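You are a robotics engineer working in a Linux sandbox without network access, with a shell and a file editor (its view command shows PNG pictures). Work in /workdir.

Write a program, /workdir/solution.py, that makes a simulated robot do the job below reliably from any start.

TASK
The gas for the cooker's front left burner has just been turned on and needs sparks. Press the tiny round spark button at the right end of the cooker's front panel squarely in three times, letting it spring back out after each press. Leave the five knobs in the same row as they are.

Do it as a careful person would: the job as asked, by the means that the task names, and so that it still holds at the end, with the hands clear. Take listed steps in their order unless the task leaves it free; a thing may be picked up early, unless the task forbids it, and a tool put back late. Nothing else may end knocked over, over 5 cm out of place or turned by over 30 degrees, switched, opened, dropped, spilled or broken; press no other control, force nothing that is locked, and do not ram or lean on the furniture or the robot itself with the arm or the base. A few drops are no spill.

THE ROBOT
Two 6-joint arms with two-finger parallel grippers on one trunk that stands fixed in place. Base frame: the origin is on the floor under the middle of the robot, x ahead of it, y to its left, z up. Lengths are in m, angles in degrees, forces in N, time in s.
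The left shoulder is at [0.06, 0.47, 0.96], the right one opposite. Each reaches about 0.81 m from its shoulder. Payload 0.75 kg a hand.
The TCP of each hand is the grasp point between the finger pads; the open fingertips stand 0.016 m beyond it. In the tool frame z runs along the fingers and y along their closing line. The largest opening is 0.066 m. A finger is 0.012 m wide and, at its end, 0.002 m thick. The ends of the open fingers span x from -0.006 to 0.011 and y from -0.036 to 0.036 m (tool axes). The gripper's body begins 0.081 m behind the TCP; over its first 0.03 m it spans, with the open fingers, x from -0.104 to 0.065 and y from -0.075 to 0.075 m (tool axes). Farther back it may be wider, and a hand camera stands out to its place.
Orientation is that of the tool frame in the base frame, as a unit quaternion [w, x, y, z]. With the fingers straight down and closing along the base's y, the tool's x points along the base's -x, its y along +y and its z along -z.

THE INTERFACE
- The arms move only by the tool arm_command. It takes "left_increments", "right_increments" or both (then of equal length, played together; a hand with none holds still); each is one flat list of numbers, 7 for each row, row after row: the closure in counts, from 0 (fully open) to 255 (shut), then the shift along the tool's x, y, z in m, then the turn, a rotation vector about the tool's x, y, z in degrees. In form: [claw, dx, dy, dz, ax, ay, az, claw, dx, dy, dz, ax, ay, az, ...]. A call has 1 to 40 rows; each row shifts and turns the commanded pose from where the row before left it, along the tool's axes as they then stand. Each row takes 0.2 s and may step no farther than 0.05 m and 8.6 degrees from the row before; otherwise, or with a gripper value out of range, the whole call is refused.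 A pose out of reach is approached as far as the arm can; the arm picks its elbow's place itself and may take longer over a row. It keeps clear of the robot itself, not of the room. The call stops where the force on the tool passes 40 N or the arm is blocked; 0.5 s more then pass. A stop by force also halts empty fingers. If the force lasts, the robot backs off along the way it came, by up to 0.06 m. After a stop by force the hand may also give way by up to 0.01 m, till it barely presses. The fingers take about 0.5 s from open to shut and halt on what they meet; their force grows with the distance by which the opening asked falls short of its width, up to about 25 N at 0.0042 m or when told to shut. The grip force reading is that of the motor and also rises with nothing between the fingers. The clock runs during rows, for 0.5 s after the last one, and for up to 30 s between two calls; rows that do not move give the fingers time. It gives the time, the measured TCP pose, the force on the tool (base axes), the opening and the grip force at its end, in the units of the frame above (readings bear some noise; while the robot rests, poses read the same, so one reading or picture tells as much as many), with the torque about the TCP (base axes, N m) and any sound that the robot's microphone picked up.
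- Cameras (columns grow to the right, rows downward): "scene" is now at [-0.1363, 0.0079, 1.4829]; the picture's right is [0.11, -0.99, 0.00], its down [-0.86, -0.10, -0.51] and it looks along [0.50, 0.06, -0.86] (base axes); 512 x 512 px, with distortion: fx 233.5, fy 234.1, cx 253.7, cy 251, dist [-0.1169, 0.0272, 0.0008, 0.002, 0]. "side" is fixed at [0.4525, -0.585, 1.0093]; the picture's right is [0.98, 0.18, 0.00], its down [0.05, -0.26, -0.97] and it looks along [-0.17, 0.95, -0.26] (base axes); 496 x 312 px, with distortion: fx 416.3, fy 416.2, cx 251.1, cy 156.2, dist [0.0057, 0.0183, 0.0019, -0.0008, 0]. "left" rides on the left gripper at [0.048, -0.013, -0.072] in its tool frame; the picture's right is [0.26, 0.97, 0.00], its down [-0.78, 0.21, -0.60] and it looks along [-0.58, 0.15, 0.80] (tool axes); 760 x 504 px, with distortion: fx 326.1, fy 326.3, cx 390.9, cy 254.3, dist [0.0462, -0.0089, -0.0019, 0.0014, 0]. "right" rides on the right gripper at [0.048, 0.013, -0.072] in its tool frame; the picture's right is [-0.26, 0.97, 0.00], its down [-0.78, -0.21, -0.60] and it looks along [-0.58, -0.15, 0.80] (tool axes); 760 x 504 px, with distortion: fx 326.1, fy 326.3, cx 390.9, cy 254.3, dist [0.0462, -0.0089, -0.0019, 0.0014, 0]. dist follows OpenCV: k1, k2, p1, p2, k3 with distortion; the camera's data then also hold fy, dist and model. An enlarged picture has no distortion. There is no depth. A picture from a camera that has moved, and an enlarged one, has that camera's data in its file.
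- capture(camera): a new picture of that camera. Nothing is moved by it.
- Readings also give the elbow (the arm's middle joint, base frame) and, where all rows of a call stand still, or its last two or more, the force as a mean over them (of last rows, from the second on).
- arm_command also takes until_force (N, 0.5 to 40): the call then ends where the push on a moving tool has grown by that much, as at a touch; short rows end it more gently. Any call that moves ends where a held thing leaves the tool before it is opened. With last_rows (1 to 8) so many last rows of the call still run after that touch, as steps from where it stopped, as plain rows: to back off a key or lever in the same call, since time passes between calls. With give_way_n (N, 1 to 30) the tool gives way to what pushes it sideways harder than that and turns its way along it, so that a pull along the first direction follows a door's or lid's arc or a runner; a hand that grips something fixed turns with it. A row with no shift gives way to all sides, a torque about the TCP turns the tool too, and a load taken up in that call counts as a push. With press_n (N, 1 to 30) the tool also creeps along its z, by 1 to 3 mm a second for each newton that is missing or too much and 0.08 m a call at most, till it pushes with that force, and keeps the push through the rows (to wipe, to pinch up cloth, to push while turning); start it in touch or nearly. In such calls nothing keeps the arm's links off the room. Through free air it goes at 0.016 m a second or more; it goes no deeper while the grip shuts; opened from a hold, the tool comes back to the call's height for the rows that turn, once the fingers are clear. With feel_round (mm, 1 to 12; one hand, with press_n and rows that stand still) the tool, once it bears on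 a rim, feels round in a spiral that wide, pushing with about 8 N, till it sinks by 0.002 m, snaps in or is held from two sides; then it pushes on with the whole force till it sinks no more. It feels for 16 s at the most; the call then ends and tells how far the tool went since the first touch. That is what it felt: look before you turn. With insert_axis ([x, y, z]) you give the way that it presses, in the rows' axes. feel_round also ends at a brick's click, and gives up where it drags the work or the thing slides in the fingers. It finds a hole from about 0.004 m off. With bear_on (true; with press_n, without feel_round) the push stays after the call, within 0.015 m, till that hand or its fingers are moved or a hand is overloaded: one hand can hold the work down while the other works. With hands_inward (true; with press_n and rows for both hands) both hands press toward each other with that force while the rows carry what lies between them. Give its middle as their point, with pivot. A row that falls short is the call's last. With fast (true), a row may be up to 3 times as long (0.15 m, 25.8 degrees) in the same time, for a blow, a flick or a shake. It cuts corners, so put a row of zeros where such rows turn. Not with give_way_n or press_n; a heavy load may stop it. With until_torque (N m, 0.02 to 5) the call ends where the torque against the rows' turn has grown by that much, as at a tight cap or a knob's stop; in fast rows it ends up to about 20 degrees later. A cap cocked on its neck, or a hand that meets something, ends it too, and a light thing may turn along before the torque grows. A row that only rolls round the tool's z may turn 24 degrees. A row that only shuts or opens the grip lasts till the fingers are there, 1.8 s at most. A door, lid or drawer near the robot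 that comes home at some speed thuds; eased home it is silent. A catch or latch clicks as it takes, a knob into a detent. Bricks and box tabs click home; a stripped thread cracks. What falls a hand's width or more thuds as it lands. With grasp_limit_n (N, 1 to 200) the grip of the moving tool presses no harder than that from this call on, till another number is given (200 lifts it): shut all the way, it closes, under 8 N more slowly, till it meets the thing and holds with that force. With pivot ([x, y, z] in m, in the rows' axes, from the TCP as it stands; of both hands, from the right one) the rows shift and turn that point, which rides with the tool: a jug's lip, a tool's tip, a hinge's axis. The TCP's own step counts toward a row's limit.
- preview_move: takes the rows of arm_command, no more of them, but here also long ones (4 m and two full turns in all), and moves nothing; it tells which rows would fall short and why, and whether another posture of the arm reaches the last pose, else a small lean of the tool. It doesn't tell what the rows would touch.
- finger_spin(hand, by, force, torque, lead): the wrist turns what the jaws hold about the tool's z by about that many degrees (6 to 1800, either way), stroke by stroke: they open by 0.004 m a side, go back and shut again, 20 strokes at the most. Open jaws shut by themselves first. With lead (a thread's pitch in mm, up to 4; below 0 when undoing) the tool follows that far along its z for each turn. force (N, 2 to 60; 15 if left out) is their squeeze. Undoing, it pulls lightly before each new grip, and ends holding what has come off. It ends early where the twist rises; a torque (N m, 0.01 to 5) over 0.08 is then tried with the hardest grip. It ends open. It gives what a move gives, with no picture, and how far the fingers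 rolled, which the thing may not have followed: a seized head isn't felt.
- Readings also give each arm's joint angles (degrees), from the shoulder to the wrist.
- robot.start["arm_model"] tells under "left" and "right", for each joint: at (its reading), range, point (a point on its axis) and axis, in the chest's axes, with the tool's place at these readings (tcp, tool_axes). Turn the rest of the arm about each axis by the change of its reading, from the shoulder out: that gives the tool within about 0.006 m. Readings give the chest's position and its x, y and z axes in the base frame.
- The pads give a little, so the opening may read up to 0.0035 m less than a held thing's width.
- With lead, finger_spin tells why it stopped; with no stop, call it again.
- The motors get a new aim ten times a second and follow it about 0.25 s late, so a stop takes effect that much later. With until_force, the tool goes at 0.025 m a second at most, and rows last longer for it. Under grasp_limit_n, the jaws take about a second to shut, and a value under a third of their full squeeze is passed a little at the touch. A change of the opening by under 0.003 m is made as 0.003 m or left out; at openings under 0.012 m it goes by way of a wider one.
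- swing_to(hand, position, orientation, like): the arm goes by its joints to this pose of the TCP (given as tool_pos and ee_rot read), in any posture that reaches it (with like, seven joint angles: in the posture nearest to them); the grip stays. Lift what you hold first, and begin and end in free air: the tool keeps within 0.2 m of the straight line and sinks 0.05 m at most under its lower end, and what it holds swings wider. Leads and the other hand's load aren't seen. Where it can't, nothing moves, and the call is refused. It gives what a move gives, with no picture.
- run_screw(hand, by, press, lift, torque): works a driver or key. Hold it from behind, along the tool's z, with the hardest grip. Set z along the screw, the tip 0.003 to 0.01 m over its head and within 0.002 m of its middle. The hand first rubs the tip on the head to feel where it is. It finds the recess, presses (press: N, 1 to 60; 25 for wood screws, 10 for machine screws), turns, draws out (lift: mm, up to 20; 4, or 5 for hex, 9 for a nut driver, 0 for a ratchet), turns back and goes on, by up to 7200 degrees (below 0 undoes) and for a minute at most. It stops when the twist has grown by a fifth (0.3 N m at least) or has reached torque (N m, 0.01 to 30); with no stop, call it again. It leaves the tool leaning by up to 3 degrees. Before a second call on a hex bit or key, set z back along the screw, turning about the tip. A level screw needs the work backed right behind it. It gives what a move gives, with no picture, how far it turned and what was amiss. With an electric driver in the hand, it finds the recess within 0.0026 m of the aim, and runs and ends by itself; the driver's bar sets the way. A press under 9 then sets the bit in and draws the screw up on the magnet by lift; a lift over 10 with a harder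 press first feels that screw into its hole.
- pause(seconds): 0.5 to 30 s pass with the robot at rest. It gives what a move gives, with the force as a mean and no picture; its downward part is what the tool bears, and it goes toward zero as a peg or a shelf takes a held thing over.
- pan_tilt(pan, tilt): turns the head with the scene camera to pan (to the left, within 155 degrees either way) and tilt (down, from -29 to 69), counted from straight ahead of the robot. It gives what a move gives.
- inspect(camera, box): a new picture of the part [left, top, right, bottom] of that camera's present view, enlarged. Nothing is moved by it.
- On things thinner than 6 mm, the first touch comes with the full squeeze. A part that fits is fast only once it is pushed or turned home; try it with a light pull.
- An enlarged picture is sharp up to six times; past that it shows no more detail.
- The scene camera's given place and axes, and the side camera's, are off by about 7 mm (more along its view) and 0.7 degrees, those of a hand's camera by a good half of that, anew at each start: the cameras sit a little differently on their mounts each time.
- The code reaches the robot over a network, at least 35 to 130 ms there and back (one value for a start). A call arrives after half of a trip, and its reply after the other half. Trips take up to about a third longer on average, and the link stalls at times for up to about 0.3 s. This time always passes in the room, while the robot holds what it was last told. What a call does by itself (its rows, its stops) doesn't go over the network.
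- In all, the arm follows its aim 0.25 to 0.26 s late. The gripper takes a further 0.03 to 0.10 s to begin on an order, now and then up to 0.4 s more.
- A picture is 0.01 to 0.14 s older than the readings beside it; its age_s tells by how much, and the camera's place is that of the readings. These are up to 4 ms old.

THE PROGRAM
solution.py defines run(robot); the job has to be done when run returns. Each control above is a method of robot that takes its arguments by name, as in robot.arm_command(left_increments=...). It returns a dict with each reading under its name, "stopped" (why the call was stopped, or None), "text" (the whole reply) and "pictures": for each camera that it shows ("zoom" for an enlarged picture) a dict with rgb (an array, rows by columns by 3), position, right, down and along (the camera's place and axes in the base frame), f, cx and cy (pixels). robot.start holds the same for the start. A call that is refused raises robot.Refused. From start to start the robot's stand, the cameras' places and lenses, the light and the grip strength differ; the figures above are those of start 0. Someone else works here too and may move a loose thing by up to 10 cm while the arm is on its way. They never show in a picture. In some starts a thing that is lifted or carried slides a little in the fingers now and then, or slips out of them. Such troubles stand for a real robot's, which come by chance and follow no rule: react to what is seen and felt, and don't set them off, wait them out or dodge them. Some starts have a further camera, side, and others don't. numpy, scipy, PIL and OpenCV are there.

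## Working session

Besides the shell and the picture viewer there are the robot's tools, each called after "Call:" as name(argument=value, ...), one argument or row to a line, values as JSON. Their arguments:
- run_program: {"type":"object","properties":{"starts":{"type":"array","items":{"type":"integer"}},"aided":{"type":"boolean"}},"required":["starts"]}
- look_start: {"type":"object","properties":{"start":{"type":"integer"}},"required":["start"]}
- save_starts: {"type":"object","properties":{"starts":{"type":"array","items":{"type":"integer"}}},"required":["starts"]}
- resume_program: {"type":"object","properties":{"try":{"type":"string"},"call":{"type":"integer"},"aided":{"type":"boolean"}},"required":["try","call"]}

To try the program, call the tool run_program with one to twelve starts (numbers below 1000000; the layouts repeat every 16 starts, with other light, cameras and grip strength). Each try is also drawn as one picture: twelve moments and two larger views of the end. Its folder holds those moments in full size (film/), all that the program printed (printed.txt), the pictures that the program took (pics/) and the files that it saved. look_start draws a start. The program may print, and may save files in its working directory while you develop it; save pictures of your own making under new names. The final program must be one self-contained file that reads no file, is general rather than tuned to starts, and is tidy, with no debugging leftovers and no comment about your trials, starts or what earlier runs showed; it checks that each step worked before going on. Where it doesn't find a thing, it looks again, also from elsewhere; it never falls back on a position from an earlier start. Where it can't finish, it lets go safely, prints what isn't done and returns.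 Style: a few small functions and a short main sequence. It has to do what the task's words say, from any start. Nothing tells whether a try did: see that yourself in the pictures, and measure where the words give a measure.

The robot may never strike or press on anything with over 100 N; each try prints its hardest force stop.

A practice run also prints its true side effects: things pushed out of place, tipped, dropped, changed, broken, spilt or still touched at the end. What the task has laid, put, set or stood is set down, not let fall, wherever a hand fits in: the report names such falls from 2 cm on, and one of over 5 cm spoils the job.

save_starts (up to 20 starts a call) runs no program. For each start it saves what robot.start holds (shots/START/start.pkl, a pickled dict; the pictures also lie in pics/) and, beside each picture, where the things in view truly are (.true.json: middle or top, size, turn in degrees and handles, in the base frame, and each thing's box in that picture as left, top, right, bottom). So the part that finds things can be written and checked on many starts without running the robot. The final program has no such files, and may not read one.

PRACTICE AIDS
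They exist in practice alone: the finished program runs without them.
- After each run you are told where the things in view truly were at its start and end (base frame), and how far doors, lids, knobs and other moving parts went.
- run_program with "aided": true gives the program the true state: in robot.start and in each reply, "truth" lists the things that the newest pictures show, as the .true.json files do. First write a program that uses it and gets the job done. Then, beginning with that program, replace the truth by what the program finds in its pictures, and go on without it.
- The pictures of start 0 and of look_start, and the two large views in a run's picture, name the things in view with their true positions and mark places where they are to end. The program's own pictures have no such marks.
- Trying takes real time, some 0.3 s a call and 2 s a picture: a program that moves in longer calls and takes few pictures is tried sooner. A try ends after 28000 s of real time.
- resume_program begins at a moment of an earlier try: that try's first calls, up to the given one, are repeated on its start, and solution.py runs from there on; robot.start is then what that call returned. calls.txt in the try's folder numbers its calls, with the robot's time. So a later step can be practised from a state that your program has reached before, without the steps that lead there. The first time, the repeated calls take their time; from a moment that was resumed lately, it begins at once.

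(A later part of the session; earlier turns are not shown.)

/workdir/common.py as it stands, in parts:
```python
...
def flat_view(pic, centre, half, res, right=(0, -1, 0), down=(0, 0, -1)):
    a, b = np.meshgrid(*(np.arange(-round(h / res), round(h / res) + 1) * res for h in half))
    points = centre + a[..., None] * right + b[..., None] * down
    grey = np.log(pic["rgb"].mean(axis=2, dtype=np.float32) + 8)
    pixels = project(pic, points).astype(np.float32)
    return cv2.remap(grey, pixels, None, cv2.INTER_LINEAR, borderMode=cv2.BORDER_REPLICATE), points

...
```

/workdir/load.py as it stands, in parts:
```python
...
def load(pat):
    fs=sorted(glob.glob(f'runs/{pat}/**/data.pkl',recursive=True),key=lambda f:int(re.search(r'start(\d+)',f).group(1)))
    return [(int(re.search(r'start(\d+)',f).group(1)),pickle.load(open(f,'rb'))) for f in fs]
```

Call:
run_program(
  starts=[0,1,3],
  aided=true,
)

```text
start 0: the program ran to its end; ended at 44 s after 40 calls; force stops 0; side effects: none; picture: runs/005_start0/film.png
truly, at the start (base frame, m): spark button middle [0.529, 0.042, 0.715], slid to -0.0 (shut 0.0, open 0.004); right back burner knob middle [0.523, 0.197, 0.715], turned to 0.0 degrees (shut 0.0, open 160.0); right front burner knob middle [0.523, 0.127, 0.715], turned to 0.0 degrees (shut 0.0, open 160.0); oven knob middle [0.523, 0.267, 0.715], turned to 0.0 degrees (shut 0.0, open 190.0); left back burner knob middle [0.523, 0.337, 0.715], turned to 0.0 degrees (shut 0.0, open 160.0); left front burner knob middle [0.523, 0.407, 0.715], turned to 90.0 degrees (shut 0.0, open 160.0); kettle middle [0.669, 0.349, 0.94], turned 125.0 degrees; kettle lid middle [0.66, 0.362, 0.955], turned 0.0 degrees; pasta pot middle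 [0.835, 0.132, 0.908], turned 135.0 degrees; colander middle [0.835, 0.132, 0.965], turned 0.0 degrees; oven door middle [0.539, 0.237, 0.444], turned to 0.0 degrees (shut 0.0, open 88.0)
truly, at the end (base frame, m): spark button middle [0.529, 0.042, 0.715], slid to -0.0 (shut 0.0, open 0.004); right front burner knob middle [0.523, 0.127, 0.715], turned to 0.0 degrees (shut 0.0, open 160.0); right back burner knob middle [0.523, 0.197, 0.715], turned to 0.0 degrees (shut 0.0, open 160.0); oven knob middle [0.523, 0.267, 0.715], turned to 0.0 degrees (shut 0.0, open 190.0); left back burner knob middle [0.523, 0.337, 0.715], turned to 0.0 degrees (shut 0.0, open 160.0); oven door middle [0.539, 0.237, 0.444], turned to 0.0 degrees (shut 0.0, open 88.0); left front burner knob middle [0.523, 0.407, 0.715], turned to 90.0 degrees (shut 0.0, open 160.0); pasta pot middle [0.835, 0.132, 0.908], turned 135.0 degrees; kettle middle [0.669, 0.349, 0.94], turned 125.0 degrees; kettle lid middle [0.66, 0.362, 0.955], turned 0.0 degrees; printed tea towel middle [0.664, -0.45, 0.831], its own corners [[0.564, -0.608, 0.831], [0.572, -0.607, 0.833], [0.547, -0.31, 0.833], [0.547, -0.311, 0.831]], 52% lying open
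truly, parts that move: spark button slides from 0 (shut) to 4 (open) mm: -0 at the start, -0 to -0 on the way, -0 at the end; right back burner knob turns from 0 (shut) to 160 (open) degrees: 0 at the start, 0 to 0 on the way, 0 at the end; right front burner knob turns from 0 (shut) to 160 (open) degrees: 0 at the start, 0 to 0 on the way, 0 at the end; oven knob turns from 0 (shut) to 190 (open) degrees: 0 at the start, 0 to 0 on the way, 0 at the end; left back burner knob turns from 0 (shut) to 160 (open) degrees: 0 at the start, 0 to 0 on the way, 0 at the end; left front burner knob turns from 0 (shut) to 160 (open) degrees: 90 at the start, 90 to 90 on the way, 90 at the end; oven door turns from 0 (shut) to 88 (open) degrees: 0 at the start, 0 to 0 on the way, 0 at the end
a 12.0 err [-1.1  3.4  3. ] [-0.2 -0.3  0.2] F [-7.5, 15.8, -0.4] q 31.8 []
b 13.6 err [4.  0.6 4.9] [-0.2  0.1  0.3] F [-1.8, 9.3, 5.6] q 50.2 []
c 15.1 err [ 1.6 -0.3  6.2] [-0.1  0.2  0.1] F [-3.3, 4.8, 8.1] q 61.2 []
button [537.7  73.4 711.7] 0.47689380087190325 0.005908045016154558
d 17.2 err [ -0.5   2.9 -12.4] [1.2 0.2 0.1] F [5.8, -11.4, -14.0] q 59.9 []
claw0 18.0 err [ -0.1   3.1 -12.5] [1.3 0.3 0. ] F [4.3, -9.5, -12.3] q 59.9 []
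claw130 20.3 err [ -0.3   3.7 -12.7] [1.5 0.5 0.1] F [2.4, -5.9, -11.9] q 59.8 []
claw255 22.6 err [  0.1   3.3 -12.1] [ 1.3  0.5 -0.1] F [3.8, -6.7, -9.9] q 59.7 []
back 25.2 err [ 4.8 -0.   4.7] [-0.   0.   0.3] F [-5.5, 9.5, 10.3] q 61.9 []
  fwd1 26.0 err [ 2.5 -1.   5.4] [-0.2 -0.2  0. ] F [-7.7, 9.0, 8.9] q 62.0 []
  fwd2 26.9 err [ 2.1 -1.1  5.5] [-0.4 -0.4  0.2] F [-8.1, 9.7, 9.7] q 62.2 []
  fwd3 27.7 err [ 1.6 -0.2  5.5] [-0.4 -0.2  0.2] F [-8.3, 10.5, 9.6] q 62.3 []
  fwd4 28.5 err [ 2.1 -0.   4.9] [-0.3 -0.2  0.1] F [-8.6, 10.1, 9.7] q 62.6 []
  fwd5 29.4 err [1.7 1.1 4.4] [-0.3 -0.2  0.1] F [-9.4, 9.9, 10.0] q 62.8 []
  fwd6 30.2 err [1.3 0.1 5.1] [-0.3 -0.2  0.1] F [-8.9, 10.6, 10.0] q 63.0 []
button [547.3  70.  713.8] 0.37912950224610975 0.006506065879422079
back 31.4 err [ 5.9  1.6 -3.2] [ 0.2  0.2 -0.1] F [5.9, -7.3, -4.7] q 63.0 []
  fwd1 32.2 err [ 1.   2.1 -3.2] [0.2 0.1 0.1] F [-0.5, 1.3, -0.6] q 63.0 []
  fwd2 33.0 err [-0.3  3.6 -2.7] [0.5 0.  0.3] F [-6.5, 7.4, 3.7] q 63.0 []
  fwd3 33.8 err [-0.7  3.5 -1.5] [0.4 0.  0.2] F [-7.2, 8.0, 5.1] q 63.0 []
  fwd4 34.7 err [ 0.8  3.6 -0.2] [ 0.3 -0.   0.2] F [-7.5, 8.4, 6.1] q 63.0 []
  fwd5 35.5 err [1.6 3.  1.9] [ 0.2 -0.3  0.1] F [-7.9, 8.6, 7.8] q 63.0 []
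  fwd6 36.3 err [2.2 1.7 4.6] [-0.1 -0.4  0.1] F [-9.0, 10.2, 9.2] q 63.0 []
button [549.2  70.  714.5] 0.4185922313819639 0.006411271154782891
still 37.5 err [2.4 1.5 4.6] [-0.2 -0.4  0.2] F [-8.6, 8.5, 8.2] q 63.1 []
shut 38.5 err [2.7 1.5 4.4] [ 0.2 -0.4  0.1] F [-6.7, 7.1, 7.8] q 63.1 []
back 39.3 err [ 5.1  2.9 -4.4] [ 0.6  0.2 -0.1] F [6.6, -7.6, -7.6] q 63.1 []
stroke 41.2 err [1.6 0.8 4.3] [ 0.1 -0.3  0.2] F [-7.8, 9.4, 8.2] q 63.1 []
back 42.0 err [ 4.5  3.8 -5.4] [ 0.9  0.4 -0.1] F [6.2, -8.7, -8.4] q 63.1 []
stroke 43.8 err [0.9 1.7 3.6] [ 0.2 -0.3  0.3] F [-8.3, 9.0, 8.1] q 63.1 []

start 1: the program ran to its end; ended at 44 s after 40 calls; force stops 0; side effects: none; picture: runs/005_start1/film.png
truly, at the start (base frame, m): spark button middle [0.479, -0.008, 0.715], slid to -0.0 (shut 0.0, open 0.004); oven knob middle [0.473, 0.217, 0.715], turned to 0.0 degrees (shut 0.0, open 190.0); right back burner knob middle [0.473, 0.147, 0.715], turned to 0.0 degrees (shut 0.0, open 160.0); left back burner knob middle [0.473, 0.287, 0.715], turned to 0.0 degrees (shut 0.0, open 160.0); right front burner knob middle [0.473, 0.077, 0.715], turned to 0.0 degrees (shut 0.0, open 160.0); kettle middle [0.619, 0.299, 0.94], turned 125.0 degrees; kettle lid middle [0.61, 0.312, 0.955], turned 0.0 degrees; left front burner knob middle [0.473, 0.357, 0.715], turned to 90.0 degrees (shut 0.0, open 160.0); printed tea towel middle [0.614, -0.5, 0.831], its own corners [[0.514, -0.658, 0.831], [0.522, -0.657, 0.833], [0.497, -0.36, 0.833], [0.497, -0.361, 0.831]], 52% lying open; pasta pot middle [0.785, 0.082, 0.908], turned 135.0 degrees; colander middle [0.785, 0.082, 0.965], turned 0.0 degrees; oven door middle [0.489, 0.187, 0.444], turned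 to 0.0 degrees (shut 0.0, open 88.0)
truly, at the end (base frame, m): spark button middle [0.479, -0.008, 0.715], slid to -0.0 (shut 0.0, open 0.004); right front burner knob middle [0.473, 0.077, 0.715], turned to 0.0 degrees (shut 0.0, open 160.0); right back burner knob middle [0.473, 0.147, 0.715], turned to 0.0 degrees (shut 0.0, open 160.0); oven knob middle [0.473, 0.217, 0.715], turned to 0.0 degrees (shut 0.0, open 190.0); left back burner knob middle [0.473, 0.287, 0.715], turned to 0.0 degrees (shut 0.0, open 160.0); left front burner knob middle [0.473, 0.357, 0.715], turned to 90.0 degrees (shut 0.0, open 160.0); oven door middle [0.489, 0.187, 0.444], turned to 0.0 degrees (shut 0.0, open 88.0); kettle lid middle [0.61, 0.312, 0.955], turned 0.0 degrees; kettle middle [0.619, 0.299, 0.94], turned 125.0 degrees; pasta pot middle [0.785, 0.082, 0.908], turned 135.0 degrees
truly, parts that move: spark button slides from 0 (shut) to 4 (open) mm: -0 at the start, -0 to -0 on the way, -0 at the end; oven knob turns from 0 (shut) to 190 (open) degrees: 0 at the start, 0 to 0 on the way, 0 at the end; right back burner knob turns from 0 (shut) to 160 (open) degrees: 0 at the start, 0 to 0 on the way, 0 at the end; left back burner knob turns from 0 (shut) to 160 (open) degrees: 0 at the start, 0 to 0 on the way, 0 at the end; right front burner knob turns from 0 (shut) to 160 (open) degrees: 0 at the start, 0 to 0 on the way, 0 at the end; left front burner knob turns from 0 (shut) to 160 (open) degrees: 90 at the start, 90 to 90 on the way, 90 at the end; oven door turns from 0 (shut) to 88 (open) degrees: 0 at the start, 0 to 0 on the way, 0 at the end
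a 11.6 err [ 0.9 -3.7  2.7] [-0.  -0.4  0.1] F [-5.8, -15.9, 0.5] q 33.2 []
b 13.3 err [ 3.7 -3.4  4.1] [-0.2 -0.2 -0.5] F [-3.2, -13.1, 7.1] q 52.5 []
c 14.7 err [-6.8  2.6 17.2] [-0.   6.2 -2.4] F [1.0, 2.2, 4.2] q 59.2 []
button [471.1 -24.5 713. ] 0.5535839292892986 0.0070375794384251456
d 16.4 err [-6.7 -7.4 -6.3] [-2.   6.3 -3. ] F [4.3, 13.3, -12.8] q 57.5 ['the right forearm leant on something, up to 10 N']
claw0 17.3 err [-6.7 -7.3 -5.9] [-2.1  6.3 -3. ] F [2.6, 11.1, -13.0] q 57.4 []
claw130 19.7 err [-6.7 -7.8 -5.8] [-2.2  6.3 -2.9] F [1.5, 4.0, -9.2] q 57.3 []
claw255 22.1 err [-6.6 -7.  -4.8] [-2.3  6.3 -2.7] F [4.0, 12.3, -11.1] q 57.2 []
back 24.3 err [-5.5 -2.5 13.5] [-1.   6.  -2.6] F [-4.2, -11.3, 8.1] q 58.9 []
  fwd1 25.3 err [-7.3 -2.2 12.8] [-0.9  5.7 -2.7] F [-4.8, -6.3, 6.1] q 59.2 []
  fwd2 26.1 err [-7.2 -2.  13.6] [-0.5  5.7 -2.9] F [-4.9, -11.4, 8.3] q 59.3 []
  fwd3 27.0 err [-7.4 -2.6 13.2] [-0.5  5.7 -2.9] F [-6.5, -10.7, 8.5] q 59.4 []
  fwd4 27.9 err [-7.8 -3.  12.7] [-0.5  5.7 -2.9] F [-5.2, -9.4, 7.9] q 59.6 []
  fwd5 28.7 err [-8.1 -4.  12.4] [-0.5  5.9 -2.9] F [-5.7, -11.1, 8.6] q 59.7 []
  fwd6 29.6 err [-7.6 -3.3 12.1] [-0.4  5.9 -3. ] F [-6.7, -11.7, 9.6] q 60.0 []
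button [472.7 -23.9 713. ] 0.5414278120072363 0.006917753259198007
back 30.9 err [-5.8 -4.   4.7] [-1.4  6.3 -2.4] F [4.0, 7.8, -6.4] q 60.0 []
  fwd1 31.8 err [-9.2 -5.5  3.9] [-1.5  6.2 -2.5] F [-2.9, -5.1, -0.4] q 60.0 []
  fwd2 32.6 err [-8.7 -6.7  5.1] [-1.3  6.2 -2.9] F [-4.2, -7.6, 3.4] q 60.0 []
  fwd3 33.5 err [-8.8 -6.   7.1] [-1.1  6.  -2.9] F [-3.9, -6.9, 4.6] q 60.0 []
  fwd4 34.4 err [-8.5 -4.8  8.5] [-0.9  6.  -2.9] F [-5.1, -8.6, 6.2] q 60.0 []
  fwd5 35.3 err [-8.4 -4.8  9.7] [-0.8  6.  -2.9] F [-5.9, -9.9, 8.0] q 60.0 []
  fwd6 36.2 err [-7.5 -3.8 11.5] [-0.5  5.9 -2.9] F [-5.9, -10.4, 8.2] q 60.0 []
button [472.7 -23.9 713. ] 0.5520850848746561 0.0069215109233454674
still 37.4 err [-7.3 -3.6 11.6] [-0.4  5.9 -3. ] F [-5.1, -9.7, 8.0] q 60.0 []
shut 38.4 err [-6.9 -3.5 11.4] [-0.5  6.  -2.7] F [-3.9, -5.0, 5.9] q 60.1 []
back 39.3 err [-5.6 -3.9  3.6] [-1.5  6.3 -2.1] F [3.9, 7.7, -6.0] q 60.1 []
stroke 41.2 err [-8.3 -3.2 11.4] [-0.7  5.9 -2.8] F [-5.5, -11.0, 9.3] q 60.1 []
back 42.0 err [-6.  -4.5  4.3] [-1.6  6.2 -2.5] F [4.0, 9.6, -7.6] q 60.1 []
stroke 43.9 err [-7.8 -5.1 10.8] [-0.8  5.9 -3.1] F [-5.3, -10.7, 8.1] q 60.1 []

start 3: the program ran to its end; ended at 41 s after 40 calls; force stops 0; side effects: none; picture: runs/005_start3/film.png
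truly, at the start (base frame, m): spark button middle [0.529, -0.058, 0.715], slid to -0.0 (shut 0.0, open 0.004); oven knob middle [0.523, 0.167, 0.715], turned to 0.0 degrees (shut 0.0, open 190.0); right back burner knob middle [0.523, 0.097, 0.715], turned to 0.0 degrees (shut 0.0, open 160.0); left back burner knob middle [0.523, 0.237, 0.715], turned to 0.0 degrees (shut 0.0, open 160.0); right front burner knob middle [0.523, 0.027, 0.715], turned to 0.0 degrees (shut 0.0, open 160.0); kettle lid middle [0.66, 0.262, 0.955], turned 0.0 degrees; kettle middle [0.669, 0.249, 0.94], turned 125.0 degrees; left front burner knob middle [0.523, 0.307, 0.715], turned to 90.0 degrees (shut 0.0, open 160.0); printed tea towel middle [0.664, -0.55, 0.831], its own corners [[0.564, -0.708, 0.831], [0.572, -0.707, 0.833], [0.547, -0.41, 0.833], [0.547, -0.411, 0.831]], 52% lying open
truly, at the end (base frame, m): spark button middle [0.529, -0.058, 0.715], slid to -0.0 (shut 0.0, open 0.004); right front burner knob middle [0.523, 0.027, 0.715], turned to 0.0 degrees (shut 0.0, open 160.0); right back burner knob middle [0.523, 0.097, 0.715], turned to 0.0 degrees (shut 0.0, open 160.0); oven knob middle [0.523, 0.167, 0.715], turned to 0.0 degrees (shut 0.0, open 190.0); left back burner knob middle [0.523, 0.237, 0.715], turned to 0.0 degrees (shut 0.0, open 160.0); oven door middle [0.539, 0.137, 0.444], turned to 0.0 degrees (shut 0.0, open 88.0); left front burner knob middle [0.523, 0.307, 0.715], turned to 90.0 degrees (shut 0.0, open 160.0); pasta pot middle [0.835, 0.032, 0.908], turned 135.0 degrees; kettle middle [0.669, 0.249, 0.94], turned 125.0 degrees; kettle lid middle [0.66, 0.262, 0.955], turned 0.0 degrees
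truly, parts that move: spark button slides from 0 (shut) to 4 (open) mm: -0 at the start, -0 to -0 on the way, -0 at the end; oven knob turns from 0 (shut) to 190 (open) degrees: 0 at the start, 0 to 0 on the way, 0 at the end; right back burner knob turns from 0 (shut) to 160 (open) degrees: 0 at the start, 0 to 0 on the way, 0 at the end; left back burner knob turns from 0 (shut) to 160 (open) degrees: 0 at the start, 0 to 0 on the way, 0 at the end; right front burner knob turns from 0 (shut) to 160 (open) degrees: 0 at the start, 0 to 0 on the way, 0 at the end; left front burner knob turns from 0 (shut) to 160 (open) degrees: 90 at the start, 90 to 90 on the way, 90 at the end; oven door turns from 0 (shut) to 88 (open) degrees: 0 at the start, 0 to 0 on the way, 0 at the end
a 11.5 err [ 0.5 -1.8  3.9] [-0.1 -0.4 -0.2] F [-8.1, -16.1, -0.7] q 32.0 []
b 13.1 err [ 2.6 -0.3  5. ] [ 0.  -0.1 -0.6] F [-5.4, -13.8, 7.9] q 51.1 []
c 14.5 err [2.7 0.8 5. ] [-0.1 -0.  -0.2] F [-6.5, -11.6, 10.9] q 62.6 []
button [510.9 -41.6 714.6] 0.3209020010059539 0.007836321606799363
d 16.3 err [  0.3  -9.5 -18.8] [-2.3  0.4 -0.4] F [-0.9, -3.4, -7.6] q 61.3 []
claw0 17.1 err [  0.3  -9.3 -18.4] [-2.2  0.4 -0.3] F [-1.4, -3.5, -8.9] q 61.3 []
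claw130 19.2 err [  0.4  -8.4 -17.3] [-2.1  0.4 -0.2] F [2.7, 3.1, -10.4] q 61.2 []
claw255 21.3 err [  0.5  -7.9 -17. ] [-2.   0.3 -0.3] F [-1.3, -4.1, -5.9] q 61.1 []
back 23.6 err [ 4.1 -0.   4.2] [-0.  -0.5  0.1] F [-5.5, -12.7, 9.6] q 63.0 []
  fwd1 24.3 err [2.8 0.5 4.9] [ 0.  -0.7 -0.2] F [-6.0, -11.5, 9.8] q 63.3 []
  fwd2 25.1 err [3.  0.4 5.4] [ 0.  -0.7 -0.2] F [-7.8, -11.9, 10.6] q 63.3 []
  fwd3 25.9 err [3.  0.5 5.8] [ 0.  -0.7 -0.2] F [-7.2, -11.5, 10.0] q 63.4 []
  fwd4 26.7 err [2.4 0.8 5.5] [ 0.  -0.7 -0.2] F [-7.9, -12.3, 9.6] q 63.6 []
  fwd5 27.4 err [3.1 0.6 5.9] [ 0.1 -0.7 -0.3] F [-8.7, -12.3, 10.5] q 63.8 []
  fwd6 28.2 err [2.7 0.8 6.4] [ 0.1 -0.7 -0.3] F [-8.4, -12.6, 9.8] q 64.0 []
button [512.9 -41.4 714.8] 0.35257636291593597 0.006888795862870174
back 29.3 err [ 5.8  0.1 -1.7] [-0.5 -0.4  0.2] F [5.4, 8.2, -5.3] q 64.0 []
  fwd1 30.0 err [ 2.  -1.4 -2.2] [-0.6 -0.5 -0.1] F [-1.1, -0.7, 0.0] q 64.0 []
  fwd2 30.8 err [ 1.2 -2.8 -2.1] [-0.8 -0.3 -0.3] F [-5.4, -8.1, 5.0] q 64.0 []
  fwd3 31.6 err [ 1.4 -2.  -0.6] [-0.6 -0.4 -0.2] F [-6.5, -9.8, 6.2] q 64.0 []
  fwd4 32.4 err [ 1.3 -2.5  0.3] [-0.6 -0.4 -0.3] F [-6.7, -9.2, 5.8] q 64.0 []
  fwd5 33.1 err [ 2.3 -1.6  2.9] [-0.2 -0.5 -0.2] F [-8.1, -10.7, 8.0] q 64.0 []
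  fwd6 33.9 err [ 1.9 -0.8  4.4] [-0.1 -0.7 -0.2] F [-8.7, -10.9, 9.2] q 64.0 []
button [514.6 -41.8 715.1] 0.3054325988293567 0.006798663671904936
still 34.9 err [ 2.4 -0.6  4.5] [-0.1 -0.7 -0.2] F [-8.5, -10.5, 8.7] q 64.1 []
shut 35.9 err [ 2.7 -0.   4.9] [-0.3 -0.5 -0.1] F [-4.9, -7.9, 7.1] q 64.1 []
back 36.7 err [ 5.4 -0.4 -2.9] [-0.8 -0.1 -0. ] F [6.1, 7.7, -5.6] q 64.1 []
stroke 38.5 err [ 1.6 -0.8  3.7] [-0.5 -0.3 -0.2] F [-6.2, -8.7, 6.3] q 64.1 []
back 39.2 err [ 4.7 -3.3 -6. ] [-1.1  0.1  0.2] F [6.1, 9.7, -9.3] q 64.1 []
stroke 41.0 err [ 0.3 -2.6  1.6] [-0.5 -0.2 -0.1] F [-6.2, -9.9, 6.1] q 64.1 []
```

```bash
cd /workdir; cat > t5.py <<'E'
from common import *; from load import *; from geo import ray; from PIL import Image
np.set_printoptions(precision=4,suppress=True,linewidth=200)
for i,uvs in ((1,[(171.5,120),(183,310)]),(3,[(130,112),(158,310)]),(2,[(200,108+150),(400,153)]),(0,[(190,122),(10,205)])):
    p=pickle.load(open(f'shots/{i}/start.pkl','rb'))['pictures']['side']
    for uv in uvs:
        r=ray(p,uv); print(i,p['position'],[ (p['position']+r*(z-p['position'][2])/r[2])[0].round(3) for z in (0.81,0.833,0.85)])
tiles=[]
for i,d in load('005_*'):
    row=[]
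    for claw in (0,130,255):
        pic,p,q,w=d[claw]; R=Rotation.from_quat(q); x,y=R.apply([[1,0,0],[0,1,0]])
        v,pts=flat_view(pic,p+R.apply([0.006,0,0.016]),(0.045,0.02),0.00015,y,-x)
        print(i,claw,w)
        row.append(np.clip((v-2.5)*100,0,255).astype(np.uint8))
    tiles.append(np.hstack(row))
    print([ (t['name'],t['box']) for t in d['close'][1] if 'spark' in t['name']], d['close'][0]['f'])
Image.fromarray(np.vstack(tiles)).save('pics/a.png')
E
python3 t5.py
```

```text
1 [ 0.1858 -0.6725  1.0744] [np.float64(0.193), np.float64(0.193), np.float64(0.192)]
1 [ 0.1858 -0.6725  1.0744] [np.float64(0.188), np.float64(0.188), np.float64(0.188)]
3 [ 0.158  -0.6402  1.0575] [np.float64(0.179), np.float64(0.177), np.float64(0.176)]
3 [ 0.158  -0.6402  1.0575] [np.float64(0.173), np.float64(0.171), np.float64(0.17)]
2 [-0.1361  0.5203  1.0519] [np.float64(0.171), np.float64(0.142), np.float64(0.12)]
2 [-0.1361  0.5203  1.0519] [np.float64(0.15), np.float64(0.122), np.float64(0.102)]
0 [ 0.4525 -0.585   1.0093] [np.float64(0.099), np.float64(0.139), np.float64(0.17)]
0 [ 0.4525 -0.585   1.0093] [np.float64(0.059), np.float64(0.105), np.float64(0.138)]
0 0 0.066
0 130 0.032
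0 255 0.0Traceback (most recent call last):
  File "/workdir/t5.py", line 16, in <module>
    print([ (t['name'],t['box']) for t in d['close'][1] if 'spark' in t['name']], d['close'][0]['f'])
                       ~^^^^^^^
KeyError: 'box'
```

View /workdir/pics/a.png

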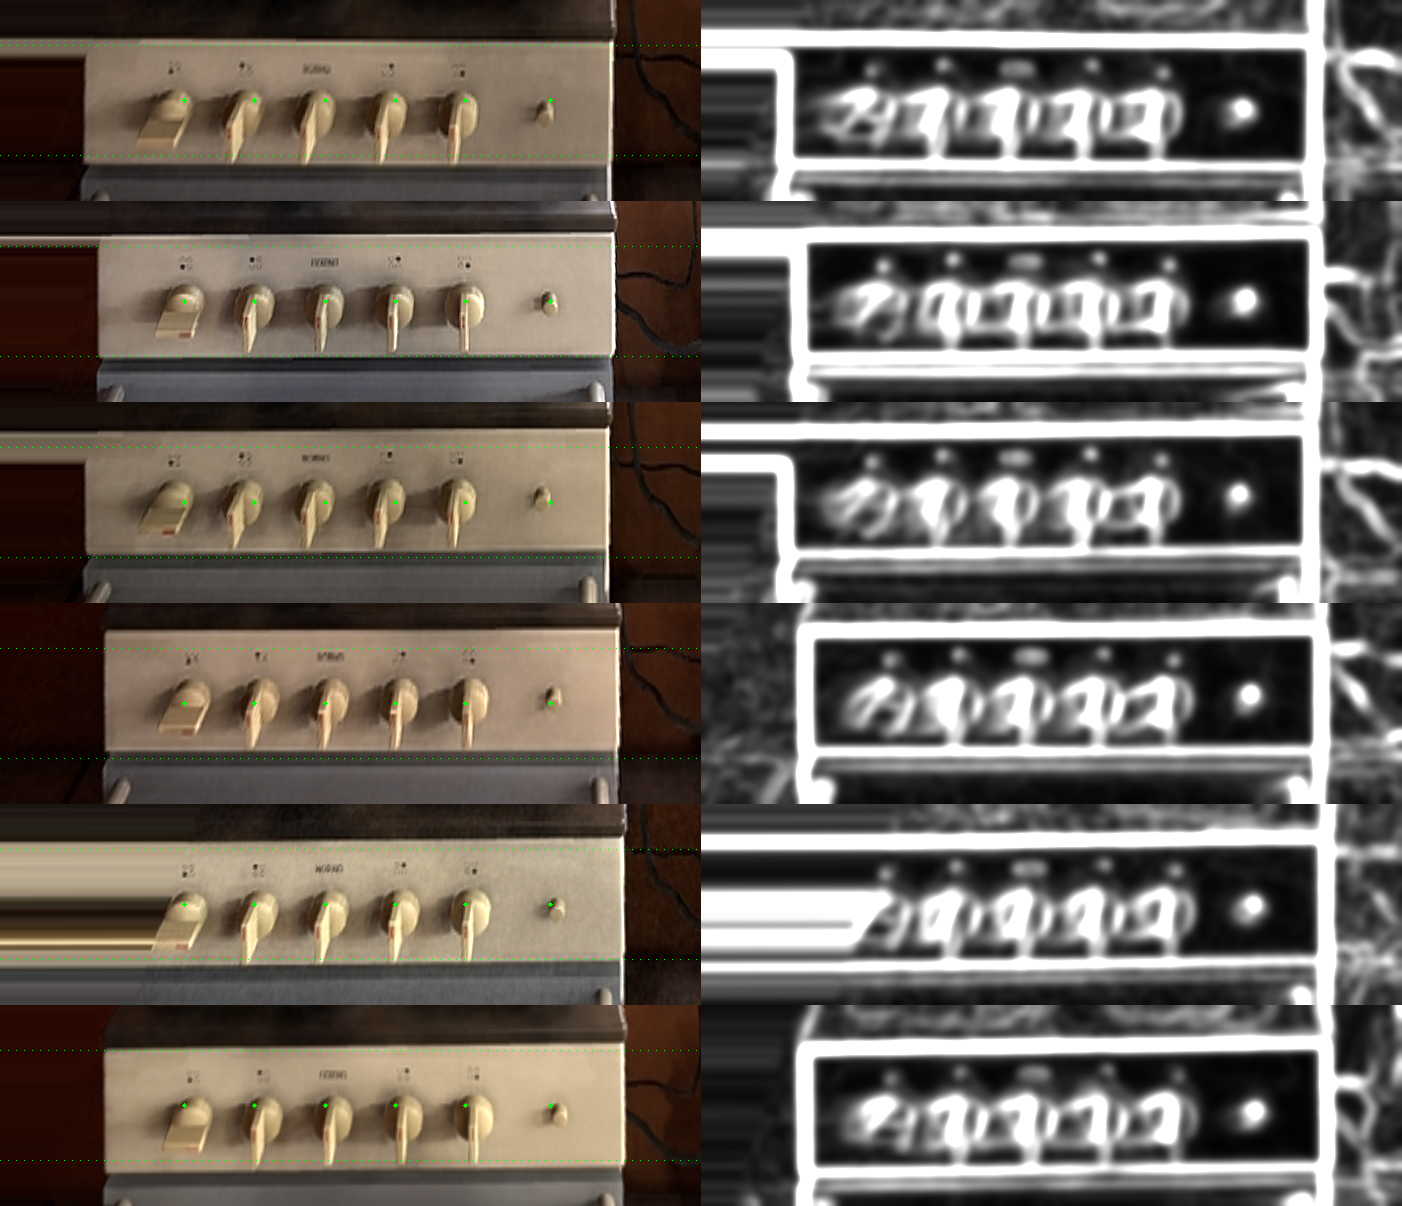

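```bash
cd /workdir; sed -i '/t\[.box.\]/d' t5.py; python3 t5.py | tail -3
```

```text
3 0 0.066
3 130 0.0319
3 255 0.0
```

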